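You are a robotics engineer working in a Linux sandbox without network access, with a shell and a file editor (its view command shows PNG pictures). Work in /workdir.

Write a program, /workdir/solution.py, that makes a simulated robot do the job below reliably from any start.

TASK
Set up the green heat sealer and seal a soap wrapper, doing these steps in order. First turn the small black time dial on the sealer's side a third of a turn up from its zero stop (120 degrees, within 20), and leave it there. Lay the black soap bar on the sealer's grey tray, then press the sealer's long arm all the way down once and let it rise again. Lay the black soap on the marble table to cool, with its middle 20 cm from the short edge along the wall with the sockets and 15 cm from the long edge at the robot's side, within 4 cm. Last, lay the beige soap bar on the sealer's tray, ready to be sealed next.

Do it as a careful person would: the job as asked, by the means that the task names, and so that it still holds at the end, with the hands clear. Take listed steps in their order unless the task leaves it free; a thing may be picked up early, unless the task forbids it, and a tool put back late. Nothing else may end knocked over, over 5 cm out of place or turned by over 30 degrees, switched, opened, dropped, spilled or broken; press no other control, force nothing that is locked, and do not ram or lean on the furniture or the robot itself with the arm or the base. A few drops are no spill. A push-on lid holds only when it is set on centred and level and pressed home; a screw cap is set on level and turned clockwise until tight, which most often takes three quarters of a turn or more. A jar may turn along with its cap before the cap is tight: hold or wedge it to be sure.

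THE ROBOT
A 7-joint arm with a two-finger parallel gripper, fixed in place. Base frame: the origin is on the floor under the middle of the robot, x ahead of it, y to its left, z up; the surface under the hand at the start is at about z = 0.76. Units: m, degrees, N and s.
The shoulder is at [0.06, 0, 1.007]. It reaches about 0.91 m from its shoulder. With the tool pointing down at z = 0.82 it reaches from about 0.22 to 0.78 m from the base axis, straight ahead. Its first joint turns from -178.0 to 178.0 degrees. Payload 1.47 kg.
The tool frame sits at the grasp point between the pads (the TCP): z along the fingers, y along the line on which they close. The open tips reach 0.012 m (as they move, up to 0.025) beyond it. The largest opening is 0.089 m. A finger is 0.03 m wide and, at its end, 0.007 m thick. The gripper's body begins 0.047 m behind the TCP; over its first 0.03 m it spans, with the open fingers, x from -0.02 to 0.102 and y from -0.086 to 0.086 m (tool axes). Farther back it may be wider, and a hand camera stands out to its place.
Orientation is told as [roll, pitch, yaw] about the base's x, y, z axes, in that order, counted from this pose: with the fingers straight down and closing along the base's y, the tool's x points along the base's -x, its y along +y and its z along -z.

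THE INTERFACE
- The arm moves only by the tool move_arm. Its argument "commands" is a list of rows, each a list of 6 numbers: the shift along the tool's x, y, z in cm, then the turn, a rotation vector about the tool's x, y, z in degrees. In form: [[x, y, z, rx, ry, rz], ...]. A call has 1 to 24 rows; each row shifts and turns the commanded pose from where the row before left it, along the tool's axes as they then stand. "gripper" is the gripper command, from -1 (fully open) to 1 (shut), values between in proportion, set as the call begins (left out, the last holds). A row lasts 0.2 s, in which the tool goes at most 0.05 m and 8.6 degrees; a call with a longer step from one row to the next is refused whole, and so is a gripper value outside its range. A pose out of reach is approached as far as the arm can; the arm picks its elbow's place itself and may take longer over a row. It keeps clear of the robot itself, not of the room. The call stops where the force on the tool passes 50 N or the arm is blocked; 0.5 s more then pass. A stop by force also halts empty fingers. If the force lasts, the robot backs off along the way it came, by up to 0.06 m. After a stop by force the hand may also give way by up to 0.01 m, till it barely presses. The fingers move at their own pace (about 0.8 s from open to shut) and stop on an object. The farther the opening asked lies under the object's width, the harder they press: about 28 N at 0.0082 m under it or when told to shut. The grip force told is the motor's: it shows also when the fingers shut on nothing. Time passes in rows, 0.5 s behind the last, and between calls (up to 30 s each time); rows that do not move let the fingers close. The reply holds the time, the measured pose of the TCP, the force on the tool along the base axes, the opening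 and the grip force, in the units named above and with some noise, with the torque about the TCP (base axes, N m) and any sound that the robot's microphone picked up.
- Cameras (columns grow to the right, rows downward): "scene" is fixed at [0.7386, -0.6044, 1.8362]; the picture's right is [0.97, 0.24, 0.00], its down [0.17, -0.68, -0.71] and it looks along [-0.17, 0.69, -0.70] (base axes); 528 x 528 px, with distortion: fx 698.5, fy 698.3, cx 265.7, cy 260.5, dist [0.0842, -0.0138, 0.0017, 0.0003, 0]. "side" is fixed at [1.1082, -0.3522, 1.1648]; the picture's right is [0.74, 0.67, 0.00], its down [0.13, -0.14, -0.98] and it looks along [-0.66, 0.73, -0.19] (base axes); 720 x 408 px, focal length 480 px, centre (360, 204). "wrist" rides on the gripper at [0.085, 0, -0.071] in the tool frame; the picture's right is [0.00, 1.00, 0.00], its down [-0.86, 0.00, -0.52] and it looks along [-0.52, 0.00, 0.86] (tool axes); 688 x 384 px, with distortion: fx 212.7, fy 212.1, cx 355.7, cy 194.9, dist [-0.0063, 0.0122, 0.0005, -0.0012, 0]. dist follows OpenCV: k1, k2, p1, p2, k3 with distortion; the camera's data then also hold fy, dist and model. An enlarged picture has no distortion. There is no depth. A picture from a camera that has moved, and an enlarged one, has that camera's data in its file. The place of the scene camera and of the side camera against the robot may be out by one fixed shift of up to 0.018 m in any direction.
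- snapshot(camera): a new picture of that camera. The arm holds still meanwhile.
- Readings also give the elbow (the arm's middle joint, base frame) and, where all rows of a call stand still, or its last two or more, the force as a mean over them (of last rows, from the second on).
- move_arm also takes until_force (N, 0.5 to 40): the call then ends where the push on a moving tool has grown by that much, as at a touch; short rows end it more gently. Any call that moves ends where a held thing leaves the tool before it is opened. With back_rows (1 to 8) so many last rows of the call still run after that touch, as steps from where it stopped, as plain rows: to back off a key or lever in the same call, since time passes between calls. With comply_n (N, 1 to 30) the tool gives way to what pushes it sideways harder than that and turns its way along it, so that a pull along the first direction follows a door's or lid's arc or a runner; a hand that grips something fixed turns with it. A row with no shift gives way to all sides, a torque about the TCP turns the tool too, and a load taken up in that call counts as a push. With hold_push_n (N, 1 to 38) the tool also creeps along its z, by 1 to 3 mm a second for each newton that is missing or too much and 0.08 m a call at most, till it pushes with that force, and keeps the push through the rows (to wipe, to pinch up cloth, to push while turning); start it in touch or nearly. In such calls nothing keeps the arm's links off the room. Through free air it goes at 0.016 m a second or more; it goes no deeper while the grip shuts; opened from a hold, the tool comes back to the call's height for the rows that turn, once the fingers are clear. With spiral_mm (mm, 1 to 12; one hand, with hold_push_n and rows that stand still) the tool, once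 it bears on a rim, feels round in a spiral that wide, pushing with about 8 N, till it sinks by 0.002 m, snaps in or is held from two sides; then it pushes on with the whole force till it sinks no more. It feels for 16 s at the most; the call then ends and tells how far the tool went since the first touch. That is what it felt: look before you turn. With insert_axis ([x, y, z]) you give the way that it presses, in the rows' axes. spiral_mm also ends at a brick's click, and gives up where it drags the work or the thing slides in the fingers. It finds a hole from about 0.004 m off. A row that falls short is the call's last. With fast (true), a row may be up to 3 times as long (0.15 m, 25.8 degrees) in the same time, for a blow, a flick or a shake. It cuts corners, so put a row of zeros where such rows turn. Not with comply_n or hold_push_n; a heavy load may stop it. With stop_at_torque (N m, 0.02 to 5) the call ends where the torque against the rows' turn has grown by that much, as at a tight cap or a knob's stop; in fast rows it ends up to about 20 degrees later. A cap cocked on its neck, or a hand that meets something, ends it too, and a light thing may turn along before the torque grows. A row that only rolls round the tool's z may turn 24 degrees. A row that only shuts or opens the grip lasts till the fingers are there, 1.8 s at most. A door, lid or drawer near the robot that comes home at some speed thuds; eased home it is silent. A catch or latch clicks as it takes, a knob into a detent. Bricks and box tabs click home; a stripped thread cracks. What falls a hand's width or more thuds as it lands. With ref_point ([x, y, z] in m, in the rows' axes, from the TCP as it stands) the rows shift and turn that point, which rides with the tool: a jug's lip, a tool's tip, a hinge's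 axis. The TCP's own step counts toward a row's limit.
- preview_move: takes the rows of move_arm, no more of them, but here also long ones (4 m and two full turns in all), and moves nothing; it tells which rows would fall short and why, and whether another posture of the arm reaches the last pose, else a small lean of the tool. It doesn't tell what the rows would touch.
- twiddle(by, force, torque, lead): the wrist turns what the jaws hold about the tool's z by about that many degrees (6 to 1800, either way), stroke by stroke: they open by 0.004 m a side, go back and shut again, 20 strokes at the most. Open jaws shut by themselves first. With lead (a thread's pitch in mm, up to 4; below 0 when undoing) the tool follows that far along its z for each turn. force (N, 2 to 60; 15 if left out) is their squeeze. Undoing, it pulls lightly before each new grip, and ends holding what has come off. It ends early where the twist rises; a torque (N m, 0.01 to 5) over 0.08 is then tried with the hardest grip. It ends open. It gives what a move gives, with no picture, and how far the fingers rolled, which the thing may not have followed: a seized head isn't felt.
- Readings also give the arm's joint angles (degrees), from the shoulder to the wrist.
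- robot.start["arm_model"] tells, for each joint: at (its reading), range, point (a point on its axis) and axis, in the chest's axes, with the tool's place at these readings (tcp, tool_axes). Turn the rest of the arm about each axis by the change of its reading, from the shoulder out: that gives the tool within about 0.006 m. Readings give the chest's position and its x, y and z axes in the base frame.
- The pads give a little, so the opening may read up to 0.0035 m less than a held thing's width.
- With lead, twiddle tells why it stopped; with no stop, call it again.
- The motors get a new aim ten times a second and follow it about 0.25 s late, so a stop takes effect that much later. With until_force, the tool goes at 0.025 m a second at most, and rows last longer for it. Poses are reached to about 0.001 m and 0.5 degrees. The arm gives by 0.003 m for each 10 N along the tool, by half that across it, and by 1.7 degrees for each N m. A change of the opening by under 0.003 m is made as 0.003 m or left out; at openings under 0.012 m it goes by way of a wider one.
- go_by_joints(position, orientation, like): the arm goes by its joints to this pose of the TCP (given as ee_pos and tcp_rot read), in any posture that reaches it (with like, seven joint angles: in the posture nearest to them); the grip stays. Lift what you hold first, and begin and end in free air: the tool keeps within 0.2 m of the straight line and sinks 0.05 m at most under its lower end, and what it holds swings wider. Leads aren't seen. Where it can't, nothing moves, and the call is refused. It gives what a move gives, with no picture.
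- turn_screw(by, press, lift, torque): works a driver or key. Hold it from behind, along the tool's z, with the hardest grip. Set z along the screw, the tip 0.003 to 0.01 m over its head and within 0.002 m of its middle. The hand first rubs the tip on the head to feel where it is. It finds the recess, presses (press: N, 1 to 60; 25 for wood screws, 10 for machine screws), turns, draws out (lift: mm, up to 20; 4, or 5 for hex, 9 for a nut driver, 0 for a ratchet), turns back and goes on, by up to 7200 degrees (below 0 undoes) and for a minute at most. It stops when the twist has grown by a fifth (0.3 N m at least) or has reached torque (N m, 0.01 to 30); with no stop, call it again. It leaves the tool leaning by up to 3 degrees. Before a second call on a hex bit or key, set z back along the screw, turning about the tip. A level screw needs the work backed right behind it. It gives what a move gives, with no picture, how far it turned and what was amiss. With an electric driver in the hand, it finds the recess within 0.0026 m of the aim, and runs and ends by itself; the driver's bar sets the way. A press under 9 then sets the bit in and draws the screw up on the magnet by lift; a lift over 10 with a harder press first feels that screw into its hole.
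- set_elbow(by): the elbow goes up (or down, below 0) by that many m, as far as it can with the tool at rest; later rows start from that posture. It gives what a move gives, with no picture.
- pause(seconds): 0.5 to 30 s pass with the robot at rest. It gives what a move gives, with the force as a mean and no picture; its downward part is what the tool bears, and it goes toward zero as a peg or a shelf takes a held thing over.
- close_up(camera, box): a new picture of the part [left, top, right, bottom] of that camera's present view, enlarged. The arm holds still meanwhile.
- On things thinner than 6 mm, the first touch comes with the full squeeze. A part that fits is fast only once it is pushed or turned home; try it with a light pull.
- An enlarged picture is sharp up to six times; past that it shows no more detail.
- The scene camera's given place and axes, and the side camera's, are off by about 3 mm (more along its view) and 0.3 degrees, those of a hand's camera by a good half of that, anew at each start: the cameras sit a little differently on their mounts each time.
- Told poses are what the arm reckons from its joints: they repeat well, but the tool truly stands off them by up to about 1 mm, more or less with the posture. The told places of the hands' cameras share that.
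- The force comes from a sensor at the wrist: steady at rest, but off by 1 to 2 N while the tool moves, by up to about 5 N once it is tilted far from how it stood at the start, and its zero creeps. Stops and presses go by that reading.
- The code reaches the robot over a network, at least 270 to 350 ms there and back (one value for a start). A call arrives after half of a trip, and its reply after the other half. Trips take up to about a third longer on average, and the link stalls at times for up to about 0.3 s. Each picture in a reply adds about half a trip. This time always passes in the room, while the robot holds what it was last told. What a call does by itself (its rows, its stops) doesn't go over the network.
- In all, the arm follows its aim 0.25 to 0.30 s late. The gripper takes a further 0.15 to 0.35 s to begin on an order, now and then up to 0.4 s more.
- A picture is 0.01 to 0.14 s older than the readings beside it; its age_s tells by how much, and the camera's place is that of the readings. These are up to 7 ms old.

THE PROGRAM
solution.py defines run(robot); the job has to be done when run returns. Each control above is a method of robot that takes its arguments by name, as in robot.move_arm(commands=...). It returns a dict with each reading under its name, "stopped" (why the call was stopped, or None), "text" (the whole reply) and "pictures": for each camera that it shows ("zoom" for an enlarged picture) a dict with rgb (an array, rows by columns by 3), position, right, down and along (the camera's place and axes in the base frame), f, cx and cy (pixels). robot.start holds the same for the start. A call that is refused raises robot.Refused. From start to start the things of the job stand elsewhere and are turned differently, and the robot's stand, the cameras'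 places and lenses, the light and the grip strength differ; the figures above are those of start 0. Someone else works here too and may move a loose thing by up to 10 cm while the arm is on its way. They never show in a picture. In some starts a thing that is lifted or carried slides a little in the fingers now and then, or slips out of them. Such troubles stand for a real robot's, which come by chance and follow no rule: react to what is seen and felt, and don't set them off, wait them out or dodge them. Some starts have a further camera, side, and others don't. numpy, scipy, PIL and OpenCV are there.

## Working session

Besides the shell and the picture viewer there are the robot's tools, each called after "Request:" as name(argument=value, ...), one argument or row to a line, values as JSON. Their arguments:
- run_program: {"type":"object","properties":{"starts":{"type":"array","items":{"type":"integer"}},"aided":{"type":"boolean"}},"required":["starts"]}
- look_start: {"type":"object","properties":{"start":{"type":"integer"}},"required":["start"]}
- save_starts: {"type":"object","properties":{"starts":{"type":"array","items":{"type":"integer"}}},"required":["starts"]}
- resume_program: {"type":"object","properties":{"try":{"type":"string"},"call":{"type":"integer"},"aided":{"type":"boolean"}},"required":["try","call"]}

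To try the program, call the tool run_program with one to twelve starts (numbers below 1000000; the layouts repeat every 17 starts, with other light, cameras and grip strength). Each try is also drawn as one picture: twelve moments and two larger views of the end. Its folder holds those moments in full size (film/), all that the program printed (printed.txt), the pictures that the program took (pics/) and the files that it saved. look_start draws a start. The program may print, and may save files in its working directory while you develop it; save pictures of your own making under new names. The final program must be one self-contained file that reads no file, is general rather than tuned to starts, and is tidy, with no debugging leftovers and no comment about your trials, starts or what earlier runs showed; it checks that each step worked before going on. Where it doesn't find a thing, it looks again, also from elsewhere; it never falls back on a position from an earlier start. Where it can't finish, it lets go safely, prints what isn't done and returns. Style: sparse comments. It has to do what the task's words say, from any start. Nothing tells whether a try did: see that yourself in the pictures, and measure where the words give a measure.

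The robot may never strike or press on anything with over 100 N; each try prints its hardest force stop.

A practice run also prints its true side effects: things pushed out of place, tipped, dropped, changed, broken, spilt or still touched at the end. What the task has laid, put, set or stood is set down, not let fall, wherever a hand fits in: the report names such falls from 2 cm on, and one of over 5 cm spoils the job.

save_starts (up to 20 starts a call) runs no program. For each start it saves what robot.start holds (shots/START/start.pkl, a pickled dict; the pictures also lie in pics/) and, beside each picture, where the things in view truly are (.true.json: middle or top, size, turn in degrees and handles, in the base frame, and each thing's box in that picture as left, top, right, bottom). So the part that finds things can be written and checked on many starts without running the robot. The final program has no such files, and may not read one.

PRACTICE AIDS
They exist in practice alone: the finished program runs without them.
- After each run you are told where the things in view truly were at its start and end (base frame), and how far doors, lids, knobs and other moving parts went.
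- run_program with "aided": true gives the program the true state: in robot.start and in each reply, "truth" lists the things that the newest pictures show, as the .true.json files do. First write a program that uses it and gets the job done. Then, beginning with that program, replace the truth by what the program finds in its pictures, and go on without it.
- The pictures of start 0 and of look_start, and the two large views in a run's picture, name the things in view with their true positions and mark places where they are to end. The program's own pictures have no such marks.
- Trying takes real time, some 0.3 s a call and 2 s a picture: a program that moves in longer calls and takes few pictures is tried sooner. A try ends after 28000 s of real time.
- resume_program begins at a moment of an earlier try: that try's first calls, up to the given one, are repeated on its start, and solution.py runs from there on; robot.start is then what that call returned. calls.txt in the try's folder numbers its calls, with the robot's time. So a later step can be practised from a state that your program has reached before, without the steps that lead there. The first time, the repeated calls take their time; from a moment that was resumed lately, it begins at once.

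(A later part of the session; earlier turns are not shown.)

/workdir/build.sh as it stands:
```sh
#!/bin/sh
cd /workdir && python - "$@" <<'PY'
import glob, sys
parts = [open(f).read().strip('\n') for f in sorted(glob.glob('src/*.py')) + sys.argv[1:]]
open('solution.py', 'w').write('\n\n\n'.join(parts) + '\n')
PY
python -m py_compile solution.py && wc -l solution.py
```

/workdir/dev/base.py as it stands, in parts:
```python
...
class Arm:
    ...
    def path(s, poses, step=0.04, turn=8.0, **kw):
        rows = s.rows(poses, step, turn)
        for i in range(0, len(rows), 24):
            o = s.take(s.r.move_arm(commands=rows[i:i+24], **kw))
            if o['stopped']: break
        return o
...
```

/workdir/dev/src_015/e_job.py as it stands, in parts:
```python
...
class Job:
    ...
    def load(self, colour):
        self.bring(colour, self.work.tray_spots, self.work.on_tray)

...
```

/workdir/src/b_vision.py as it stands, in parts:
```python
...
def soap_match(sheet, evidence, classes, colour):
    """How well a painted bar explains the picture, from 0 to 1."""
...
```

```bash
cd /workdir && (python dev/bench.py black n1; python dev/bench.py beige n1) 2>&1 | cut -c1-700; ./build.sh dev/hooks.py dev/edge.py
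```

```text
table near 135 found 135 match pct5/25/50 [0.68 0.71 0.75] err mm 50/95/max [2.2 4.  4.4] yaw [0.5 3.3 4.8]
table far 64 found 64 match pct5/25/50 [0.75 0.77 0.8 ] err mm 50/95/max [3.2 6.4 7.5] yaw [0.5 1.3 1.8]
tray 105 found 105 match pct5/25/50 [0.8  0.84 0.86] err mm 50/95/max [2.1 3.7 4.1] yaw [0.3 1.  1.8]
false [('009_start2/234', 0.56, np.float64(0.445), np.float64(0.0)), ('009_start2/311', 0.57, np.float64(0.446), np.float64(0.0)), ('009_start4/105', 0.64, np.float64(0.021), np.float64(0.59)), ('009_start5/117', 0.56, np.float64(0.107), np.float64(0.27)), ('010_start7/104', 0.67, np.float64(0.021), np.float64(0.56)), ('011_start11/124', 0.56, np.float64(0.46), np.float64(0.0)), ('011_start15/135', 0.57, np.float64(0.462), np.float64(0.0)), ('011_start5/070', 0.59, np.float64(0.04), np.float64(0.61)), ('011_start8/006', 0.69, np.float64(0.032), np.float64(0.73))]
missed []
table near 98 found 98 match pct5/25/50 [0.74 0.79 0.82] err mm 50/95/max [ 2.1  5.1 17.5] yaw [0.5 2.8 7.8]
table far 60 found 60 match pct5/25/50 [0.74 0.79 0.8 ] err mm 50/95/max [2.5 6.2 9.4] yaw [0.5 1.9 5.5]
tray 129 found 129 match pct5/25/50 [0.79 0.81 0.82] err mm 50/95/max [1.2 3.2 4.8] yaw [0.3 1.1 1.4]
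false [('009_start2/261', 0.85, np.float64(0.034), np.float64(0.56)), ('009_start3/133', 0.76, np.float64(0.026), np.float64(0.67)), ('009_start3/237', 0.81, np.float64(0.02), np.float64(0.69)), ('009_start3/256', 0.8, np.float64(0.02), np.float64(0.7)), ('009_start3/275', 0.76, np.float64(0.027), np.float64(0.69)), ('009_start6/171', 0.66, np.float64(0.026), np.float64(0.56)), ('010_start13/126', 0.66, np.float64(0.039), np.float64(0.42)), ('010_start2/122', 0.64, np.float64(0.024), np.float64(0.61))]
missed []
1351 solution.py
```

```bash
cd /workdir && ls -t dev/res_* | head; python - <<'EOF'
import pickle,glob,os
for col in ('black','beige'):
    fs=sorted(glob.glob('dev/res_%s_*.pkl'%col),key=os.path.getmtime)[-2:]
    a,b=[pickle.load(open(f,'rb')) for f in fs]; print(fs)
    for x,y in zip(a,b):
        if abs(x[3]-y[3])>0.05 and max(x[3],y[3])>0.55: print(' ',x[0][14:-10],'vis',round(x[1],2),'old',round(x[3],2),round(x[4],3),'new',round(y[3],2),round(y[4],3))
EOF
```

```text
dev/res_beige_n1.pkl
dev/res_black_n1.pkl
dev/res_black_k.pkl
dev/res_black_base.pkl
dev/res_beige_c.pkl
dev/res_beige_b.pkl
dev/res_beige_a.pkl
dev/res_beige_base.pkl
['dev/res_black_k.pkl', 'dev/res_black_n1.pkl']
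  009_start12/pics/064 vis 0.98 old 0.0 1 new 0.74 0.003
  009_start12/pics/077 vis 0.98 old 0.0 1 new 0.74 0.003
  009_start12/pics/090 vis 0.97 old 0.0 1 new 0.75 0.003
  009_start12/pics/103 vis 0.98 old 0.0 1 new 0.74 0.003
  009_start12/pics/116 vis 0.97 old 0.0 1 new 0.75 0.003
  009_start12/pics/129 vis 0.97 old 0.62 0.016 new 0.74 0.002
  009_start12/pics/141 vis 0.92 old 0.0 1 new 0.75 0.003
  009_start12/pics/154 vis 0.98 old 0.0 1 new 0.75 0.003
  009_start12/pics/166 vis 0.98 old 0.64 0.016 new 0.74 0.003
  009_start12/pics/179 vis 0.95 old 0.63 0.017 new 0.74 0.003
  009_start12/pics/191 vis 0.95 old 0.0 1 new 0.75 0.003
  009_start12/pics/203 vis 0.97 old 0.0 1 new 0.74 0.003
  010_start12/pics/050 vis 0.98 old 0.65 0.014 new 0.74 0.003
  011_start5/pics/132 vis 0.69 old 0.0 1 new 0.68 0.002
  011_start5/pics/141 vis 1.0 old 0.0 1 new 0.6 0.003
  011_start5/pics/145 vis 0.72 old 0.0 1 new 0.62 0.003
['dev/res_beige_c.pkl', 'dev/res_beige_n1.pkl']
  009_start2/pics/182 vis 0.58 old 0.71 0.005 new 0.78 0.006
  009_start2/pics/261 vis 0.56 old 0.69 0.004 new 0.85 0.034
  009_start3/pics/004 vis 1.0 old 0.72 0.003 new 0.8 0.003
  009_start3/pics/010 vis 1.0 old 0.0 1 new 0.83 0.002
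  009_start3/pics/013 vis 1.0 old 0.0 1 new 0.82 0.001
  009_start3/pics/039 vis 1.0 old 0.0 1 new 0.83 0.002
  009_start4/pics/004 vis 1.0 old 0.65 0.004 new 0.71 0.005
  009_start4/pics/139 vis 1.0 old 0.48 0.004 new 0.61 0.005
  009_start6/pics/212 vis 0.55 old 0.67 0.005 new 0.72 0.006
  009_start6/pics/231 vis 0.56 old 0.66 0.006 new 0.73 0.007
  009_start7/pics/004 vis 1.0 old 0.75 0.002 new 0.8 0.001
  009_start7/pics/006 vis 1.0 old 0.73 0.004 new 0.8 0.004
  009_start7/pics/067 vis 1.0 old 0.68 0.004 new 0.78 0.004
  010_start13/pics/004 vis 1.0 old 0.73 0.006 new 0.79 0.006
  010_start3/pics/004 vis 1.0 old 0.7 0.003 new 0.79 0.003
  010_start3/pics/010 vis 1.0 old 0.0 1 new 0.82 0.002
  010_start3/pics/013 vis 1.0 old 0.0 1 new 0.82 0.003
  010_start3/pics/039 vis 1.0 old 0.0 1 new 0.83 0.002
  010_start7/pics/004 vis 1.0 old 0.75 0.002 new 0.8 0.001
  010_start7/pics/006 vis 1.0 old 0.73 0.004 new 0.81 0.004
  010_start7/pics/070 vis 1.0 old 0.72 0.003 new 0.8 0.003
  010_start7/pics/090 vis 1.0 old 0.72 0.004 new 0.8 0.004
  011_start14/pics/066 vis 1.0 old 0.74 0.001 new 0.79 0.001
  011_start14/pics/086 vis 1.0 old 0.75 0.001 new 0.81 0.001
  011_start15/pics/131 vis 0.92 old 0.72 0.003 new 0.79 0.003
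  011_start5/pics/145 vis 0.95 old 0.0 1 new 0.81 0.001
  011_start5/pics/157 vis 1.0 old 0.82 0.005 new 0.75 0.004
  011_start8/pics/271 vis 0.61 old 0.7 0.003 new 0.64 0.007
```

Request:
run_program(
  starts=[5,8],
  aided=true,
)

```text
start 5: the program ran to its end; ended at 313 s after 157 calls; force stops 0; side effects: none; picture: runs/017_start5/film.png
truly, at the start (base frame, m): sealer time dial middle [0.62, 0.292, 0.79], turned to 0.0 degrees (shut 0.0, open 240.0); soap bar middle [0.385, -0.092, 0.772], turned 1.0 degrees; sealer tray top [0.755, 0.271, 0.818], turned 0.0 degrees; sealer arm middle [0.743, 0.34, 0.912], turned to 22.0 degrees (shut 22.0, open 0.0); marble table top [0.8, -0.515, 0.76], turned -90.0 degrees; soap bar middle [0.48, 0.018, 0.772], turned -177.0 degrees
truly, at the end (base frame, m): sealer time dial middle [0.62, 0.292, 0.79], turned to 120.3 degrees (shut 0.0, open 240.0); soap bar middle [0.365, 0.249, 0.772], turned 120.0 degrees; sealer tray top [0.755, 0.271, 0.818], turned 0.0 degrees; sealer arm middle [0.743, 0.34, 0.912], turned to 22.0 degrees (shut 22.0, open 0.0); marble table top [0.8, -0.515, 0.76], turned -90.0 degrees; soap bar middle [0.743, 0.23, 0.83], turned -150.0 degrees; heat sealer plug middle [0.515, 0.458, 0.93], turned 0.0 degrees; zip pouch middle [0.715, 0.075, 0.776], turned -86.0 degrees; heat sealer middle [0.725, 0.262, 0.81], turned 0.0 degrees; heat sealer cord middle [0.523, 0.422, 0.804]
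truly, parts that move: sealer time dial turns from 0 (shut) to 240 (open) degrees: 0 at the start, 0 to 120.3 on the way, 120.3 at the end; sealer arm turns from 22 (shut) to 0 (open) degrees: 22 at the start, -0 to 22 on the way, 22 at the end; parcel scale tare button slides from 0 (shut) to 2 (open) mm: -0 at the start, -0 to -0 on the way, -0 at the end; printer lid turns from 0 (shut) to 100 (open) degrees: -0 at the start, -0 to -0 on the way, -0 at the end
Done: the dial is set, the black soap is sealed and cooling, the beige soap is on the tray.

start 8: the program ran to its end; ended at 319 s after 150 calls; force stops 0; side effects: none; picture: runs/017_start8/film.png
truly, at the start (base frame, m): sealer time dial middle [0.67, 0.242, 0.79], turned to 0.0 degrees (shut 0.0, open 240.0); soap bar middle [0.396, 0.109, 0.772], turned 159.0 degrees; sealer tray top [0.805, 0.221, 0.818], turned 0.0 degrees; sealer arm middle [0.793, 0.29, 0.912], turned to 22.0 degrees (shut 22.0, open 0.0); marble table top [0.85, -0.565, 0.76], turned -90.0 degrees; soap bar middle [0.459, -0.089, 0.772], turned -83.0 degrees
truly, at the end (base frame, m): sealer time dial middle [0.67, 0.242, 0.79], turned to 117.7 degrees (shut 0.0, open 240.0); soap bar middle [0.423, 0.199, 0.772], turned 105.0 degrees; sealer tray top [0.805, 0.221, 0.818], turned 0.0 degrees; sealer arm middle [0.793, 0.29, 0.912], turned to 22.0 degrees (shut 22.0, open 0.0); marble table top [0.85, -0.565, 0.76], turned -90.0 degrees; soap bar middle [0.804, 0.19, 0.83], turned 29.0 degrees; heat sealer plug middle [0.565, 0.408, 0.93], turned 0.0 degrees; zip pouch middle [0.765, 0.025, 0.776], turned -86.0 degrees; heat sealer middle [0.775, 0.212, 0.81], turned 0.0 degrees; heat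 sealer cord middle [0.573, 0.372, 0.804]
truly, parts that move: sealer time dial turns from 0 (shut) to 240 (open) degrees: 0 at the start, 0 to 117.7 on the way, 117.7 at the end; sealer arm turns from 22 (shut) to 0 (open) degrees: 22 at the start, -0 to 22 on the way, 22 at the end; parcel scale tare button slides from 0 (shut) to 2 (open) mm: -0 at the start, -0 to -0 on the way, -0 at the end; printer power key slides from 0 (shut) to 2 (open) mm: -0 at the start, -0 to -0 on the way, -0 at the end; printer lid turns from 0 (shut) to 100 (open) degrees: -0 at the start, -0 to -0 on the way, -0 at the end
Done: the dial is set, the black soap is sealed and cooling, the beige soap is on the tray.
```

```bash
cd /workdir && for r in 017_start5 017_start8; do echo == $r; grep -n -E "STAGED|way_out|> pick|< pick|< lay|locate \[" runs/$r/dev.log | cut -c1-150; done; grep -n "way_out" -A5 runs/017_start5/dev.log | cut -c1-220 | head -30
python - <<'EOF'
import re
s=open('/workdir/dev/src_015/b_vision.py').read()
m=re.search(r'def soap_match.*?\n\n\n',s,re.S)
open('/workdir/dev/var_old.py','w').write(m.group(0))
EOF
python dev/bench.py beige o1 dev/var_old.py | cut -c1-600;python dev/bench.py black o1 dev/var_old.py | cut -c1-600
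```

```text
== 017_start5
75:> pick black <[ 0.3854 -0.0902  0.7881] h1.4 t10.0 l0.0 w0.055 o0.077>
90:< pick ['black'] <[ 0.3842 -0.0911  0.7879] h2.0 t10.0 l0.0 w0.055 o0.077>
102:STAGED black
111:    < locate ['black'] <[0.6497 0.1943 0.7718] h10.0 t-0.0 l0.0>
114:      > pick black <[0.6359 0.1919 0.7879] h10.0 t10.0 l0.0 w0.055 o0.077>
129:      < pick ['black'] <[0.6317 0.1924 0.7879] h15.7 t10.0 l-0.0 w0.055 o0.077>
131:        < way_out  [-0.02    0.0001 -0.    ]
145:      < lay ['black'] True
192:      > pick black <[0.7504 0.2361 0.848 ] h29.6 t26.0 l0.0 w0.055 o0.071>
207:      < pick ['black'] <[0.7482 0.2354 0.848 ] h30.0 t26.0 l-0.0 w0.055 o0.071>
209:        < way_out  [-0.  0. -0.]
214:      < lay ['black'] False
224:      > pick black <[0.5016 0.2445 0.7891] h87.4 t18.0 l0.0 w0.055 o0.077>
239:      < pick ['black'] <[0.5032 0.2444 0.7891] h87.6 t18.0 l0.0 w0.055 o0.077>
241:        < way_out  [-0.  0. -0.]
253:      < lay ['black'] True
263:> pick beige <[0.4805 0.021  0.7879] h2.9 t10.0 l0.0 w0.055 o0.077>
278:< pick ['beige'] <[0.4787 0.0193 0.7879] h4.0 t10.0 l0.0 w0.055 o0.077>
291:STAGED beige
300:    < locate ['beige'] <[0.4839 0.0366 0.7718] h17.1 t-0.0 l0.0>
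303:      > pick beige <[0.4819 0.036  0.7879] h17.1 t10.0 l0.0 w0.055 o0.077>
318:      < pick ['beige'] <[0.4802 0.0347 0.7879] h18.0 t10.0 l0.0 w0.055 o0.077>
320:        < way_out  [-0.  0. -0.]
333:      < lay ['beige'] True
349:  < locate ['black'] <[0.3674 0.2522 0.7718] h120.2 t-0.0 l0.0>
== 017_start8
75:> pick black <[0.4045 0.1073 0.7902] h158.5 t26.0 l0.0 w0.055 o0.077>
91:< pick ['black'] <[0.4029 0.11   0.7905] h159.0 t26.0 l0.0 w0.055 o0.077>
103:STAGED black
112:    < locate ['black'] <[0.7043 0.1447 0.7724] h9.7 t-0.0 l0.0>
115:      > pick black <[0.6889 0.1421 0.7897] h9.7 t18.0 l0.0 w0.055 o0.071>
130:      < pick ['black'] <[0.6856 0.1414 0.7897] h14.5 t18.0 l0.0 w0.055 o0.071>
132:        < way_out  [-0.024  -0.0009 -0.    ]
152:      < lay ['black'] True
201:      > pick black <[0.8021 0.185  0.8485] h27.1 t26.0 l0.0 w0.055 o0.071>
216:      < pick ['black'] <[0.8021 0.184  0.8485] h27.8 t26.0 l0.0 w0.055 o0.071>
218:        < way_out  [-0.  0. -0.]
230:      < lay ['black'] True
240:> pick beige <[ 0.4617 -0.0852  0.7905] h-82.5 t26.0 l0.0 w0.055 o0.077>
258:< pick ['beige'] <[ 0.457  -0.0834  0.7905] h-83.1 t26.0 l0.0 w0.055 o0.077>
270:STAGED beige
279:    < locate ['beige'] <[0.7085 0.1556 0.7724] h24.0 t-0.0 l0.0>
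282:      > pick beige <[0.6942 0.1492 0.7897] h24.0 t18.0 l0.0 w0.055 o0.066>
297:      < pick ['beige'] <[0.6913 0.1465 0.7897] h26.2 t18.0 l-0.0 w0.055 o0.066>
299:        < way_out  [-0.032   0.0002 -0.    ]
313:      < lay ['beige'] True
329:  < locate ['black'] <[0.428  0.1991 0.7724] h105.4 t-0.0 l0.0>
131:        < way_out  [-0.02    0.0001 -0.    ]
132-        #59 move_ 6 {'until_force': 5} t 115.8 [0.6124, 0.1915, 0.7965] F [0.2, -0.1, -1.3] w 0.0553 27.8 q [25, 29, -6, 111, 4, 30, 1]  
133-        #60 move_ 5  t 117.7 [0.6119, 0.1913, 0.8318] F [0.2, -0.1, -1.2] w 0.0553 27.5 q [25, 25, -6, 110, 3, 35, 2]  
134-        > carry black <[0.7402 0.2295 0.8809] h30.0 t10.0 l0.0>
135-          #61 move_ 8  t 120.3 [0.7406, 0.2294, 0.8812] F [0.1, -0.1, -0.9] w 0.0553 27.9 q [19, 48, -2, 63, 3, 59, -13]  
136-        < carry ['black'] True
--
209:        < way_out  [-0.  0. -0.]
210-        #93 move_ 5  t 192.8 [0.7477, 0.2355, 0.8836] F [0.0, -0.7, -2.5] w 0.0548 27.4 q [16, 39, 3, 85, 6, 30, -17]  
211-        > carry black <[0.3671 0.2458 0.8252] h120.0 t26.0 l0.0>
212-          #94 move_ 16  t 196.5 [0.4444, 0.2429, 0.8384] F [-0.6, -0.2, 0.4] w 0.0035 2.8 q [-14, 9, 38, 135, 35, 37, -106]  stopped in row 14: the held thing left the tool; the commanded pose is now the measured one
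213-        < carry ['black'] False
214-      < lay ['black'] False
--
241:        < way_out  [-0.  0. -0.]
242-        #107 move_ 5  t 216.3 [0.5035, 0.2442, 0.8248] F [0.0, -0.2, -1.1] w 0.0548 28.0 q [-10, 18, 35, 128, 12, 30, -75]  
243-        > carry black <[0.3663 0.2471 0.8244] h120.0 t18.0 l0.0>
244-          #108 move_ 5  t 218.1 [0.3663, 0.247, 0.8236] F [0.1, 0.0, -0.4] w 0.0548 27.5 q [-16, 1, 48, 144, 29, 39, -111]  
245-        < carry ['black'] True
246-        #109 snapshot [('sealer time', 120.3), ('soap bar', [0.366, 0.249, 0.802], 120.0, 2), ('sealer arm', 22.0), ('soap bar', [0.48, 0.018, 0.772], -177.0, 0)]
--
320:        < way_out  [-0.  0. -0.]
321-        #144 move_ 5  t 287.8 [0.4797, 0.0343, 0.8221] F [0.7, -0.8, -1.8] w 0.0553 27.4 q [-53, 1, 57, 147, 4, 24, -18]  
322-        > carry beige <[0.7405 0.2296 0.8809] h30.0 t10.0 l0.0>
323-          #145 move_ 12  t 291.1 [0.7408, 0.2288, 0.8815] F [0.7, -0.9, -1.5] w 0.0553 27.7 q [-3, 54, 38, 62, -32, 64, 2]  
324-        < carry ['beige'] True
325-        #146 snapshot [('sealer time', 120.3), ('soap bar', [0.365, 0.249, 0.772], 120.0, 0), ('sealer arm', 22.0), ('soap bar', [0.742, 0.231, 0.867], -150.0, 0)]
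table near 98 found 93 match pct5/25/50 [0.53 0.78 0.81] err mm 50/95/max [ 2.1  5.3 17.5] yaw [0.4 2.4 7.8]
table far 60 found 58 match pct5/25/50 [0.72 0.79 0.8 ] err mm 50/95/max [2.6 6.3 9.4] yaw [0.5 1.6 5.5]
tray 129 found 129 match pct5/25/50 [0.79 0.81 0.82] err mm 50/95/max [1.2 3.2 4.8] yaw [0.3 1.1 1.4]
false [('009_start3/133', 0.76, np.float64(0.026), np.float64(0.67)), ('009_start3/237', 0.81, np.float64(0.02), np.float64(0.69)), ('009_start3/256', 0.8, np.float64(0.02), np.float64(0.7)), ('009_start3/275', 0.76, np.float64(0.027), np.float64(0.69)), ('009_start6/171', 0.66, np.float64(0.026), np.float64(0.56)), ('010_start13/126', 0.66, np.float64(0.039), np.float64(0.42)), ('010_start2/122', 0.64, np.float64(0.024), np.float64(0.61))]
missed [('009_start3/010', 0.0, np.float64(0.33)), ('009_start3/013', 0.0, np.float64(0.27)), ('009_start3/039', 0.0, np.float64(0.27)), ('010_start3/010', 0.0, np.float64(0.33)), ('010_start3/013', 0.0, np.float64(0.27)), ('010_start3/039', 0.0, np.float64(0.27)), ('011_start5/145', 0.0, np.float64(0.12))]
table near 135 found 127 match pct5/25/50 [0.   0.69 0.74] err mm 50/95/max [ 2.1  4.2 17.4] yaw [ 0.5  3.8 21.6]
table far 64 found 63 match pct5/25/50 [0.75 0.77 0.8 ] err mm 50/95/max [3.2 6.4 7.5] yaw [0.4 1.2 1.8]
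tray 105 found 105 match pct5/25/50 [0.8  0.84 0.86] err mm 50/95/max [2.1 3.7 4.1] yaw [0.3 1.  1.8]
false [('009_start2/234', 0.56, np.float64(0.445), np.float64(0.0)), ('009_start2/311', 0.57, np.float64(0.446), np.float64(0.0)), ('009_start4/105', 0.64, np.float64(0.021), np.float64(0.59)), ('009_start5/117', 0.56, np.float64(0.107), np.float64(0.27)), ('010_start7/104', 0.67, np.float64(0.021), np.float64(0.56)), ('011_start11/124', 0.56, np.float64(0.46), np.float64(0.0)), ('011_start15/135', 0.57, np.float64(0.462), np.float64(0.0)), ('011_start8/006', 0.69, np.float64(0.032), np.float64(0.73))]
missed [('009_start12/064', 0.0, np.float64(0.12)), ('009_start12/077', 0.0, np.float64(0.12)), ('009_start12/090', 0.0, np.float64(0.12)), ('009_start12/103', 0.0, np.float64(0.12)), ('009_start12/116', 0.0, np.float64(0.12)), ('009_start12/154', 0.0, np.float64(0.12)), ('009_start12/191', 0.0, np.float64(0.12)), ('009_start12/203', 0.0, np.float64(0.12)), ('011_start5/141', 0.0, np.float64(0.33))]
```

```bash
cd /workdir && ./build.sh && awk 'length>120{print FILENAME": "FNR": "length}' solution.py; python -m pyflakes solution.py 2>&1 | head; grep -n -E "open\(|pickle|truth|debug|TODO" solution.py; grep -n "#" solution.py | cut -c1-150; md5sum solution.py; cp solution.py dev/final_candidate_1.py
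```

```text
1271 solution.py
python3.13: No module named pyflakes
21:# The sealer's own frame: origin in the middle of the dial's label, x from the hinge
22:# to the handle, y into the housing, z up.
35:OPEN_TABLE = np.array([0.27, -0.28, 0.0])  # from the table's corner
46:# ---------------------------------------------------------------- geometry
162:# ------------------------------------------------------------------ vision
370:    # The marble is brighter and warmer than the gap behind it.
448:    # Bare marble between two dark things looks like the band, but has no print on it.
499:    # A bar with one end hidden by the tray can be told only where it is expected.
543:# --------------------------------------------------------------------- arm
659:# ---------------------------------------------------------------- planning
837:        # Straight up and straight down at the ends, with a halt so that the arm doesn't cut the corner.
873:# --------------------------------------------------------------------- job
877:DIAL_SWING = (-30.0, 10.0)  # the tray is in the hand's way beyond this
902:    # Looking
975:    # The dial
996:        # A picture tells distance less well than direction, so the table's height has half a say.
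1060:    # The soap
1185:    # The lever
1234:    # The end
e225347942f370017347e8c884bfa8b4  solution.py
```

Request:
run_program(
  starts=[2000,2001,2002,2003,2004,2005,2006,2007,2008,2009,2010,2011],
)

```text
start 2000: the program ran to its end; ended at 249 s after 122 calls; force stops 0; side effects: none; picture: runs/018_start2000/film.png
truly, at the start (base frame, m): sealer time dial middle [0.67, 0.242, 0.79], turned to 0.0 degrees (shut 0.0, open 240.0); soap bar middle [0.549, 0.014, 0.772], turned 1.0 degrees; sealer tray top [0.805, 0.221, 0.818], turned 0.0 degrees; sealer arm middle [0.793, 0.29, 0.912], turned to 22.0 degrees (shut 22.0, open 0.0); soap bar middle [0.552, 0.193, 0.772], turned 72.0 degrees
truly, at the end (base frame, m): sealer time dial middle [0.67, 0.242, 0.79], turned to 119.2 degrees (shut 0.0, open 240.0); soap bar middle [0.425, 0.194, 0.772], turned 14.0 degrees; sealer tray top [0.805, 0.221, 0.818], turned 0.0 degrees; sealer arm middle [0.793, 0.29, 0.912], turned to 22.0 degrees (shut 22.0, open 0.0); marble table top [0.85, -0.565, 0.76], turned -90.0 degrees; soap bar middle [0.793, 0.185, 0.83], turned 30.0 degrees; heat sealer plug middle [0.565, 0.408, 0.93], turned 0.0 degrees; zip pouch middle [0.765, 0.025, 0.776], turned -86.0 degrees; heat sealer middle [0.775, 0.212, 0.81], turned 0.0 degrees; heat sealer cord middle [0.573, 0.372, 0.804]
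truly, parts that move: sealer time dial turns from 0 (shut) to 240 (open) degrees: 0 at the start, 0 to 119.2 on the way, 119.2 at the end; sealer arm turns from 22 (shut) to 0 (open) degrees: 22 at the start, -0 to 22 on the way, 22 at the end; parcel scale tare button slides from 0 (shut) to 2 (open) mm: -0 at the start, -0 to -0 on the way, -0 at the end
Done: the dial is set, the black soap is sealed and cooling, the beige soap is on the tray.

start 2001: the program ran to its end; ended at 268 s after 127 calls; force stops 0; side effects: none; picture: runs/018_start2001/film.png
truly, at the start (base frame, m): sealer time dial middle [0.62, 0.243, 0.79], turned to 0.0 degrees (shut 0.0, open 240.0); soap bar middle [0.276, 0.052, 0.772], turned -170.0 degrees; sealer tray top [0.755, 0.221, 0.818], turned 0.0 degrees; sealer arm middle [0.743, 0.29, 0.912], turned to 22.0 degrees (shut 22.0, open 0.0); marble table top [0.8, -0.565, 0.76], turned -90.0 degrees; soap bar middle [0.472, 0.043, 0.772], turned 2.0 degrees; heat sealer plug middle [0.515, 0.408, 0.93], turned 0.0 degrees; heat sealer cord middle [0.523, 0.372, 0.804]
truly, at the end (base frame, m): sealer time dial middle [0.62, 0.243, 0.79], turned to 122.0 degrees (shut 0.0, open 240.0); soap bar middle [0.367, 0.198, 0.772], turned 105.0 degrees; sealer tray top [0.755, 0.221, 0.818], turned 0.0 degrees; sealer arm middle [0.743, 0.29, 0.912], turned to 22.0 degrees (shut 22.0, open 0.0); marble table top [0.8, -0.565, 0.76], turned -90.0 degrees; soap bar middle [0.749, 0.188, 0.83], turned 30.0 degrees; heat sealer plug middle [0.515, 0.408, 0.93], turned 0.0 degrees; zip pouch middle [0.715, 0.025, 0.776], turned -86.0 degrees; heat sealer middle [0.725, 0.212, 0.81], turned 0.0 degrees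; heat sealer cord middle [0.523, 0.372, 0.804]
truly, parts that move: sealer time dial turns from 0 (shut) to 240 (open) degrees: 0 at the start, 0 to 122 on the way, 122 at the end; sealer arm turns from 22 (shut) to 0 (open) degrees: 22 at the start, -0 to 22 on the way, 22 at the end; parcel scale tare button slides from 0 (shut) to 2 (open) mm: -0 at the start, -0 to -0 on the way, -0 at the end; printer lid turns from 0 (shut) to 100 (open) degrees: -0 at the start, -0 to -0 on the way, -0 at the end; printer power key slides from 0 (shut) to 2 (open) mm: -0 at the start, -0 to -0 on the way, -0 at the end
Done: the dial is set, the black soap is sealed and cooling, the beige soap is on the tray.

start 2002: the program ran to its end; ended at 230 s after 110 calls; force stops 0; side effects: none; picture: runs/018_start2002/film.png
truly, at the start (base frame, m): sealer time dial middle [0.62, 0.343, 0.79], turned to 0.0 degrees (shut 0.0, open 240.0); soap bar middle [0.552, 0.15, 0.772], turned -177.0 degrees; sealer tray top [0.755, 0.321, 0.818], turned 0.0 degrees; sealer arm middle [0.743, 0.39, 0.912], turned to 22.0 degrees (shut 22.0, open 0.0); marble table top [0.8, -0.465, 0.76], turned -90.0 degrees; soap bar middle [0.455, 0.355, 0.772], turned -98.0 degrees; heat sealer plug middle [0.515, 0.508, 0.93], turned 0.0 degrees
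truly, at the end (base frame, m): sealer time dial middle [0.62, 0.343, 0.79], turned to 118.3 degrees (shut 0.0, open 240.0); soap bar middle [0.362, 0.297, 0.772], turned 15.0 degrees; sealer tray top [0.755, 0.321, 0.818], turned 0.0 degrees; sealer arm middle [0.743, 0.39, 0.912], turned to 22.0 degrees (shut 22.0, open 0.0); marble table top [0.8, -0.465, 0.76], turned -90.0 degrees; soap bar middle [0.753, 0.285, 0.83], turned -150.0 degrees; heat sealer plug middle [0.515, 0.508, 0.93], turned 0.0 degrees; zip pouch middle [0.715, 0.125, 0.776], turned -86.0 degrees; heat sealer middle [0.725, 0.312, 0.81], turned 0.0 degrees; heat sealer cord middle [0.523, 0.472, 0.804]
truly, parts that move: sealer time dial turns from 0 (shut) to 240 (open) degrees: 0 at the start, 0 to 118.3 on the way, 118.3 at the end; sealer arm turns from 22 (shut) to 0 (open) degrees: 22 at the start, -0 to 22 on the way, 22 at the end; parcel scale tare button slides from 0 (shut) to 2 (open) mm: -0 at the start, -0 to -0 on the way, -0 at the end; printer lid turns from 0 (shut) to 100 (open) degrees: -0 at the start, -0 to -0 on the way, -0 at the end
Done: the dial is set, the black soap is sealed and cooling, the beige soap is on the tray.

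start 2003: the program ran to its end; ended at 232 s after 110 calls; force stops 0; side effects: none; picture: runs/018_start2003/film.png
truly, at the start (base frame, m): sealer time dial middle [0.62, 0.342, 0.79], turned to 0.0 degrees (shut 0.0, open 240.0); soap bar middle [0.483, 0.036, 0.772], turned -97.0 degrees; sealer tray top [0.755, 0.321, 0.818], turned 0.0 degrees; sealer arm middle [0.743, 0.39, 0.912], turned to 22.0 degrees (shut 22.0, open 0.0); marble table top [0.8, -0.465, 0.76], turned -90.0 degrees; soap bar middle [0.551, 0.135, 0.772], turned -21.0 degrees; heat sealer plug middle [0.515, 0.508, 0.93], turned 0.0 degrees
truly, at the end (base frame, m): sealer time dial middle [0.62, 0.342, 0.79], turned to 120.6 degrees (shut 0.0, open 240.0); soap bar middle [0.364, 0.296, 0.772], turned -60.0 degrees; sealer tray top [0.755, 0.321, 0.818], turned 0.0 degrees; sealer arm middle [0.743, 0.39, 0.912], turned to 22.0 degrees (shut 22.0, open 0.0); marble table top [0.8, -0.465, 0.76], turned -90.0 degrees; soap bar middle [0.751, 0.283, 0.83], turned 30.0 degrees; heat sealer plug middle [0.515, 0.508, 0.93], turned 0.0 degrees; zip pouch middle [0.715, 0.125, 0.776], turned -86.0 degrees; heat sealer middle [0.725, 0.312, 0.81], turned 0.0 degrees; heat sealer cord middle [0.523, 0.472, 0.804]
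truly, parts that move: sealer time dial turns from 0 (shut) to 240 (open) degrees: 0 at the start, 0 to 120.6 on the way, 120.6 at the end; sealer arm turns from 22 (shut) to 0 (open) degrees: 22 at the start, -0 to 22 on the way, 22 at the end; parcel scale tare button slides from 0 (shut) to 2 (open) mm: -0 at the start, -0 to -0 on the way, -0 at the end; printer power key slides from 0 (shut) to 2 (open) mm: -0 at the start, -0 to -0 on the way, -0 at the end; printer lid turns from 0 (shut) to 100 (open) degrees: -0 at the start, -0 to -0 on the way, -0 at the end
Done: the dial is set, the black soap is sealed and cooling, the beige soap is on the tray.

start 2004: the program ran to its end; ended at 247 s after 115 calls; force stops 0; side effects: none; picture: runs/018_start2004/film.png
truly, at the start (base frame, m): sealer time dial middle [0.62, 0.292, 0.79], turned to 0.0 degrees (shut 0.0, open 240.0); soap bar middle [0.429, -0.101, 0.772], turned 90.0 degrees; sealer tray top [0.755, 0.271, 0.818], turned 0.0 degrees; sealer arm middle [0.743, 0.34, 0.912], turned to 22.0 degrees (shut 22.0, open 0.0); marble table top [0.8, -0.515, 0.76], turned -90.0 degrees; soap bar middle [0.463, 0.144, 0.772], turned -81.0 degrees; heat sealer plug middle [0.515, 0.458, 0.93], turned 0.0 degrees; heat sealer cord middle [0.523, 0.422, 0.804]
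truly, at the end (base frame, m): sealer time dial middle [0.62, 0.292, 0.79], turned to 120.8 degrees (shut 0.0, open 240.0); soap bar middle [0.37, 0.243, 0.772], turned -60.0 degrees; sealer tray top [0.755, 0.271, 0.818], turned 0.0 degrees; sealer arm middle [0.743, 0.34, 0.912], turned to 22.0 degrees (shut 22.0, open 0.0); marble table top [0.8, -0.515, 0.76], turned -90.0 degrees; soap bar middle [0.75, 0.232, 0.83], turned -150.0 degrees; heat sealer plug middle [0.515, 0.458, 0.93], turned 0.0 degrees; zip pouch middle [0.715, 0.075, 0.776], turned -86.0 degrees; heat sealer middle [0.725, 0.262, 0.81], turned 0.0 degrees; heat sealer cord middle [0.523, 0.422, 0.804]
truly, parts that move: sealer time dial turns from 0 (shut) to 240 (open) degrees: 0 at the start, 0 to 120.8 on the way, 120.8 at the end; sealer arm turns from 22 (shut) to 0 (open) degrees: 22 at the start, -0 to 22 on the way, 22 at the end; parcel scale tare button slides from 0 (shut) to 2 (open) mm: -0 at the start, -0 to -0 on the way, -0 at the end; printer lid turns from 0 (shut) to 100 (open) degrees: -0 at the start, -0 to -0 on the way, -0 at the end
Done: the dial is set, the black soap is sealed and cooling, the beige soap is on the tray.

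start 2005: the program ran to its end; ended at 216 s after 106 calls; force stops 0; side effects: none; picture: runs/018_start2005/film.png
truly, at the start (base frame, m): sealer time dial middle [0.62, 0.293, 0.79], turned to 0.0 degrees (shut 0.0, open 240.0); soap bar middle [0.405, 0.222, 0.772], turned -63.0 degrees; sealer tray top [0.755, 0.271, 0.818], turned 0.0 degrees; sealer arm middle [0.743, 0.34, 0.912], turned to 22.0 degrees (shut 22.0, open 0.0); marble table top [0.8, -0.515, 0.76], turned -90.0 degrees; soap bar middle [0.334, 0.039, 0.772], turned 77.0 degrees; heat sealer plug middle [0.515, 0.458, 0.93], turned 0.0 degrees; heat sealer cord middle [0.523, 0.422, 0.804]
truly, at the end (base frame, m): sealer time dial middle [0.62, 0.293, 0.79], turned to 119.4 degrees (shut 0.0, open 240.0); soap bar middle [0.361, 0.246, 0.772], turned -60.0 degrees; sealer tray top [0.755, 0.271, 0.818], turned 0.0 degrees; sealer arm middle [0.743, 0.34, 0.912], turned to 22.0 degrees (shut 22.0, open 0.0); marble table top [0.8, -0.515, 0.76], turned -90.0 degrees; soap bar middle [0.752, 0.232, 0.83], turned 30.0 degrees; heat sealer plug middle [0.515, 0.458, 0.93], turned 0.0 degrees; zip pouch middle [0.715, 0.075, 0.776], turned -86.0 degrees; heat sealer middle [0.725, 0.263, 0.81], turned 0.0 degrees; heat sealer cord middle [0.523, 0.422, 0.804]
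truly, parts that move: sealer time dial turns from 0 (shut) to 240 (open) degrees: 0 at the start, 0 to 119.4 on the way, 119.4 at the end; sealer arm turns from 22 (shut) to 0 (open) degrees: 22 at the start, -0 to 22 on the way, 22 at the end; parcel scale tare button slides from 0 (shut) to 2 (open) mm: -0 at the start, -0 to -0 on the way, -0 at the end
Done: the dial is set, the black soap is sealed and cooling, the beige soap is on the tray.

start 2006: the program ran to its end; ended at 221 s after 113 calls; force stops 0; side effects: none; picture: runs/018_start2006/film.png
truly, at the start (base frame, m): sealer time dial middle [0.62, 0.292, 0.79], turned to 0.0 degrees (shut 0.0, open 240.0); soap bar middle [0.475, 0.087, 0.772], turned 175.0 degrees; sealer tray top [0.755, 0.271, 0.818], turned 0.0 degrees; sealer arm middle [0.743, 0.34, 0.912], turned to 22.0 degrees (shut 22.0, open 0.0); marble table top [0.8, -0.515, 0.76], turned -90.0 degrees; soap bar middle [0.466, 0.238, 0.772], turned 113.0 degrees; zip pouch middle [0.6, -0.08, 0.776], turned -8.0 degrees
truly, at the end (base frame, m): sealer time dial middle [0.62, 0.292, 0.79], turned to 120.2 degrees (shut 0.0, open 240.0); soap bar middle [0.362, 0.25, 0.772], turned -45.0 degrees; sealer tray top [0.755, 0.271, 0.818], turned 0.0 degrees; sealer arm middle [0.743, 0.34, 0.912], turned to 22.0 degrees (shut 22.0, open 0.0); marble table top [0.8, -0.515, 0.76], turned -90.0 degrees; soap bar middle [0.753, 0.241, 0.83], turned 30.0 degrees; heat sealer plug middle [0.515, 0.458, 0.93], turned 0.0 degrees; zip pouch middle [0.715, 0.075, 0.776], turned -86.0 degrees; heat sealer middle [0.725, 0.262, 0.81], turned 0.0 degrees; heat sealer cord middle [0.523, 0.422, 0.804]
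truly, parts that move: sealer time dial turns from 0 (shut) to 240 (open) degrees: 0 at the start, 0 to 120.2 on the way, 120.2 at the end; sealer arm turns from 22 (shut) to 0 (open) degrees: 22 at the start, -0 to 22 on the way, 22 at the end; parcel scale tare button slides from 0 (shut) to 2 (open) mm: -0 at the start, -0 to -0 on the way, -0 at the end; printer lid turns from 0 (shut) to 100 (open) degrees: -0 at the start, -0 to -0 on the way, -0 at the end
Done: the dial is set, the black soap is sealed and cooling, the beige soap is on the tray.

start 2007: the program ran to its end; ended at 233 s after 109 calls; force stops 0; side effects: none; picture: runs/018_start2007/film.png
truly, at the start (base frame, m): sealer time dial middle [0.62, 0.292, 0.79], turned to 0.0 degrees (shut 0.0, open 240.0); soap bar middle [0.554, 0.074, 0.772], turned -6.0 degrees; sealer tray top [0.755, 0.271, 0.818], turned 0.0 degrees; sealer arm middle [0.743, 0.34, 0.912], turned to 22.0 degrees (shut 22.0, open 0.0); marble table top [0.8, -0.515, 0.76], turned -90.0 degrees; soap bar middle [0.495, 0.24, 0.772], turned -35.0 degrees; heat sealer plug middle [0.515, 0.458, 0.93], turned 0.0 degrees
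truly, at the end (base frame, m): sealer time dial middle [0.62, 0.292, 0.79], turned to 120.5 degrees (shut 0.0, open 240.0); soap bar middle [0.367, 0.25, 0.772], turned 120.0 degrees; sealer tray top [0.755, 0.271, 0.818], turned 0.0 degrees; sealer arm middle [0.743, 0.34, 0.912], turned to 22.0 degrees (shut 22.0, open 0.0); marble table top [0.8, -0.515, 0.76], turned -90.0 degrees; soap bar middle [0.753, 0.235, 0.83], turned 30.0 degrees; heat sealer plug middle [0.515, 0.458, 0.93], turned 0.0 degrees; zip pouch middle [0.715, 0.075, 0.776], turned -86.0 degrees; heat sealer middle [0.725, 0.262, 0.81], turned 0.0 degrees; heat sealer cord middle [0.523, 0.422, 0.804]
truly, parts that move: sealer time dial turns from 0 (shut) to 240 (open) degrees: 0 at the start, 0 to 120.5 on the way, 120.5 at the end; sealer arm turns from 22 (shut) to 0 (open) degrees: 22 at the start, -0 to 22 on the way, 22 at the end; parcel scale tare button slides from 0 (shut) to 2 (open) mm: -0 at the start, -0 to -0 on the way, -0 at the end; printer power key slides from 0 (shut) to 2 (open) mm: -0 at the start, -0 to -0 on the way, -0 at the end; printer lid turns from 0 (shut) to 100 (open) degrees: -0 at the start, -0 to -0 on the way, -0 at the end
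Done: the dial is set, the black soap is sealed and cooling, the beige soap is on the tray.

start 2008: the program ran to its end; ended at 229 s after 108 calls; force stops 0; side effects: none; picture: runs/018_start2008/film.png
truly, at the start (base frame, m): sealer time dial middle [0.62, 0.292, 0.79], turned to 0.0 degrees (shut 0.0, open 240.0); soap bar middle [0.317, -0.046, 0.772], turned -158.0 degrees; sealer tray top [0.755, 0.271, 0.818], turned 0.0 degrees; sealer arm middle [0.743, 0.34, 0.912], turned to 22.0 degrees (shut 22.0, open 0.0); marble table top [0.8, -0.515, 0.76], turned -90.0 degrees; soap bar middle [0.426, 0.38, 0.772], turned -138.0 degrees
truly, at the end (base frame, m): sealer time dial middle [0.62, 0.292, 0.79], turned to 120.5 degrees (shut 0.0, open 240.0); soap bar middle [0.368, 0.249, 0.772], turned 121.0 degrees; sealer tray top [0.755, 0.271, 0.818], turned 0.0 degrees; sealer arm middle [0.743, 0.34, 0.912], turned to 22.0 degrees (shut 22.0, open 0.0); marble table top [0.8, -0.515, 0.76], turned -90.0 degrees; soap bar middle [0.752, 0.238, 0.83], turned -150.0 degrees; heat sealer plug middle [0.515, 0.458, 0.93], turned 0.0 degrees; zip pouch middle [0.715, 0.075, 0.776], turned -86.0 degrees; heat sealer middle [0.725, 0.262, 0.81], turned 0.0 degrees; heat sealer cord middle [0.523, 0.422, 0.804]
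truly, parts that move: sealer time dial turns from 0 (shut) to 240 (open) degrees: 0 at the start, 0 to 120.5 on the way, 120.5 at the end; sealer arm turns from 22 (shut) to 0 (open) degrees: 22 at the start, -0 to 22 on the way, 22 at the end; parcel scale tare button slides from 0 (shut) to 2 (open) mm: -0 at the start, -0 to -0 on the way, -0 at the end; printer power key slides from 0 (shut) to 2 (open) mm: -0 at the start, -0 to -0 on the way, -0 at the end; printer lid turns from 0 (shut) to 100 (open) degrees: -0 at the start, -0 to -0 on the way, -0 at the end
Done: the dial is set, the black soap is sealed and cooling, the beige soap is on the tray.

start 2009: the program ran to its end; ended at 262 s after 121 calls; force stops 0; side effects: none; picture: runs/018_start2009/film.png
truly, at the start (base frame, m): sealer time dial middle [0.62, 0.292, 0.79], turned to 0.0 degrees (shut 0.0, open 240.0); soap bar middle [0.387, -0.116, 0.772], turned 103.0 degrees; sealer tray top [0.755, 0.271, 0.818], turned 0.0 degrees; sealer arm middle [0.743, 0.34, 0.912], turned to 22.0 degrees (shut 22.0, open 0.0); marble table top [0.8, -0.515, 0.76], turned -90.0 degrees; soap bar middle [0.468, 0.353, 0.772], turned 113.0 degrees
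truly, at the end (base frame, m): sealer time dial middle [0.62, 0.292, 0.79], turned to 119.9 degrees (shut 0.0, open 240.0); soap bar middle [0.371, 0.251, 0.772], turned -60.0 degrees; sealer tray top [0.755, 0.271, 0.818], turned 0.0 degrees; sealer arm middle [0.743, 0.34, 0.912], turned to 22.0 degrees (shut 22.0, open 0.0); marble table top [0.8, -0.515, 0.76], turned -90.0 degrees; soap bar middle [0.753, 0.231, 0.83], turned 30.0 degrees; heat sealer plug middle [0.515, 0.458, 0.93], turned 0.0 degrees; zip pouch middle [0.715, 0.075, 0.776], turned -86.0 degrees; heat sealer middle [0.725, 0.262, 0.81], turned 0.0 degrees; heat sealer cord middle [0.523, 0.422, 0.804]
truly, parts that move: sealer time dial turns from 0 (shut) to 240 (open) degrees: 0 at the start, 0 to 119.9 on the way, 119.9 at the end; sealer arm turns from 22 (shut) to 0 (open) degrees: 22 at the start, -0 to 22 on the way, 22 at the end; parcel scale tare button slides from 0 (shut) to 2 (open) mm: -0 at the start, -0 to -0 on the way, -0 at the end; printer power key slides from 0 (shut) to 2 (open) mm: -0 at the start, -0 to -0 on the way, -0 at the end; printer lid turns from 0 (shut) to 100 (open) degrees: -0 at the start, -0 to -0 on the way, -0 at the end
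Done: the dial is set, the black soap is sealed and cooling, the beige soap is on the tray.

start 2010: the program ran to its end; ended at 236 s after 116 calls; force stops 0; side effects: none; picture: runs/018_start2010/film.png
truly, at the start (base frame, m): sealer time dial middle [0.62, 0.292, 0.79], turned to 0.0 degrees (shut 0.0, open 240.0); soap bar middle [0.411, 0.121, 0.772], turned 109.0 degrees; sealer tray top [0.755, 0.271, 0.818], turned 0.0 degrees; sealer arm middle [0.743, 0.34, 0.912], turned to 22.0 degrees (shut 22.0, open 0.0); marble table top [0.8, -0.515, 0.76], turned -90.0 degrees; soap bar middle [0.327, 0.107, 0.772], turned -87.0 degrees
truly, at the end (base frame, m): sealer time dial middle [0.62, 0.292, 0.79], turned to 120.5 degrees (shut 0.0, open 240.0); soap bar middle [0.361, 0.252, 0.772], turned 121.0 degrees; sealer tray top [0.755, 0.271, 0.818], turned 0.0 degrees; sealer arm middle [0.743, 0.34, 0.912], turned to 22.0 degrees (shut 22.0, open 0.0); marble table top [0.8, -0.515, 0.76], turned -90.0 degrees; soap bar middle [0.755, 0.237, 0.83], turned -150.0 degrees; heat sealer plug middle [0.515, 0.458, 0.93], turned 0.0 degrees; zip pouch middle [0.715, 0.075, 0.776], turned -86.0 degrees; heat sealer middle [0.725, 0.262, 0.81], turned 0.0 degrees; heat sealer cord middle [0.523, 0.422, 0.804]
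truly, parts that move: sealer time dial turns from 0 (shut) to 240 (open) degrees: 0 at the start, 0 to 120.5 on the way, 120.5 at the end; sealer arm turns from 22 (shut) to 0 (open) degrees: 22 at the start, -0 to 22 on the way, 22 at the end; parcel scale tare button slides from 0 (shut) to 2 (open) mm: -0 at the start, -0 to -0 on the way, -0 at the end; printer lid turns from 0 (shut) to 100 (open) degrees: -0 at the start, -0 to -0 on the way, -0 at the end
Done: the dial is set, the black soap is sealed and cooling, the beige soap is on the tray.

start 2011: the program ran to its end; ended at 248 s after 119 calls; force stops 0; side effects: none; picture: runs/018_start2011/film.png
truly, at the start (base frame, m): sealer time dial middle [0.62, 0.292, 0.79], turned to 0.0 degrees (shut 0.0, open 240.0); soap bar middle [0.385, -0.092, 0.772], turned 1.0 degrees; sealer tray top [0.755, 0.271, 0.818], turned 0.0 degrees; sealer arm middle [0.743, 0.34, 0.912], turned to 22.0 degrees (shut 22.0, open 0.0); marble table top [0.8, -0.515, 0.76], turned -90.0 degrees; soap bar middle [0.48, 0.018, 0.772], turned -177.0 degrees; heat sealer plug middle [0.515, 0.458, 0.93], turned 0.0 degrees
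truly, at the end (base frame, m): sealer time dial middle [0.62, 0.292, 0.79], turned to 120.8 degrees (shut 0.0, open 240.0); soap bar middle [0.367, 0.246, 0.772], turned -60.0 degrees; sealer tray top [0.755, 0.271, 0.818], turned 0.0 degrees; sealer arm middle [0.743, 0.34, 0.912], turned to 22.0 degrees (shut 22.0, open 0.0); marble table top [0.8, -0.515, 0.76], turned -90.0 degrees; soap bar middle [0.744, 0.235, 0.83], turned -150.0 degrees; heat sealer plug middle [0.515, 0.458, 0.93], turned 0.0 degrees; zip pouch middle [0.715, 0.075, 0.776], turned -86.0 degrees; heat sealer middle [0.725, 0.262, 0.81], turned 0.0 degrees; heat sealer cord middle [0.523, 0.422, 0.804]
truly, parts that move: sealer time dial turns from 0 (shut) to 240 (open) degrees: 0 at the start, 0 to 120.8 on the way, 120.8 at the end; sealer arm turns from 22 (shut) to 0 (open) degrees: 22 at the start, -0 to 22 on the way, 22 at the end; parcel scale tare button slides from 0 (shut) to 2 (open) mm: -0 at the start, -0 to -0 on the way, -0 at the end; printer power key slides from 0 (shut) to 2 (open) mm: -0 at the start, -0 to -0 on the way, -0 at the end; printer lid turns from 0 (shut) to 100 (open) degrees: -0 at the start, -0 to -0 on the way, -0 at the end
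Done: the dial is set, the black soap is sealed and cooling, the beige soap is on the tray.
```

```bash
cd /workdir && ls runs/018_start2000 runs/018_start2000/film; head -c 1500 runs/018_start2000/calls.txt; echo; cat dev/brief.py | head -30
```

```text
runs/018_start2000:
calls.txt
film
film.png
pics
printed.txt
solution.py

runs/018_start2000/film:
00_0s.png
01_22s.png
02_32s.png
03_51s.png
04_74s.png
05_93s.png
06_110s.png
07_136s.png
08_163s.png
09_193s.png
10_215s.png
11_249s.png
1 2.9 s move_arm
2 7.5 s go_by_joints
3 7.8 s snapshot
4 11.3 s move_arm
5 11.7 s snapshot
6 16.4 s move_arm
7 17.4 s move_arm
8 17.7 s snapshot
9 18.6 s close_up
10 20.3 s move_arm
11 20.6 s snapshot
12 21.6 s close_up
13 23.7 s move_arm
14 26.7 s move_arm
15 31.2 s move_arm
16 32.3 s move_arm
17 33.9 s move_arm
18 36.8 s move_arm
19 38.2 s move_arm
20 40.4 s move_arm
21 42.1 s move_arm
22 44.9 s move_arm
23 46.8 s move_arm
24 48.9 s move_arm
25 50.5 s move_arm
26 53.4 s move_arm
27 55.5 s move_arm
28 57.1 s move_arm
29 58.4 s move_arm
30 58.7 s snapshot
31 59.7 s close_up
32 61.4 s move_arm
33 67.8 s move_arm
34 69.2 s move_arm
35 69.5 s snapshot
36 72.0 s move_arm
37 72.3 s snapshot
38 73.9 s move_arm
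39 77.2 s move_arm
40 77.5 s snapshot
41 80.1 s move_arm
42 82.0 s move_arm
43 85.3 s move_arm
44 85.6 s snapshot
45 87.3 s pause
46 93.2 s move_arm
47 94.5 s pause
48 96.0 s move_arm
49 97.6 s move_arm
50 98.9 s move_arm
51 99.2 s snapshot
52 102.7 s move_arm
53 103.0 s snapshot
54 109.6 s move_arm
55 111.4 s move_arm
56 114.2 s move_arm
57 119.3 s move_arm
58 120.6 s pause
59 124.5 s move_arm
60 126.3 s pause
61 130.2 s move_arm
62 132.0 s pause
63 135.9 s move_arm
64 137.7 s pause
65 141.6 s move_arm
66 143.8 s move_arm
67 149.7 s move_arm
68 150.0 s snapshot
69 154.4 s move_arm
70 154.7 s snapshot
71 157.9 s move_arm
72 158.2 s snapshot
73 159.8 s move_arm
74 163.1 s move_arm
75 163.4 s snapshot
76 165.9 s move_arm
77 167.7 s move_arm
78 170.0 s move_arm
79 172.1 s move_a
"""Short account of runs: steps, stops, lost holds."""
import sys,glob,re
for d in sorted(glob.glob('/workdir/runs/%s_start*'%sys.argv[1]),key=lambda s:int(s.split('start')[-1])):
    try: L=open(d+'/dev.log').read().split('\n')
    except Exception: continue
    out=[]
    for l in L:
        s=l.strip()
        if s.startswith('< read_dial') : v=s.split()[-1]; out.append('d%d'%float(v))
        elif s.startswith('> turn_dial'): out.append('T')
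        elif s.startswith('> pick'): out.append('pick-'+s.split()[2][:2])
        elif s.startswith('< pick'): out.append('ok')
        elif s.startswith('< lay'): out.append('laid' if s.endswith('True') else 'LOST')
        elif s.startswith('< lower'): out.append('low%.0f'%(1000*float(s.split()[-1])))
        elif s.startswith('> put_aside'): out.append('ASIDE-'+s.split()[2][:2])
        elif s.startswith('> locate'): out.append('loc-'+s.split()[2][:2])
        elif s.startswith('> touch_handle'): out.append('seal')
        elif s.startswith('> inspect_sealer'): out.append('i')
        elif ' go_by' in s: out.append('J')
        elif s.startswith('Traceback'): out.append('TRACEBACK')
        if s.startswith('#') and ('stopped' in s or 'short' in s) and 'as much as was asked' not in s: out.append('[%s %s]'%(s.split()[0],s.split(']')[-1].strip()[:70]))
        elif s.startswith('#') and 'thud' in s: out.append('thud'+s.split()[0])
    print(d.split('/')[-1],' '.join(out))
```

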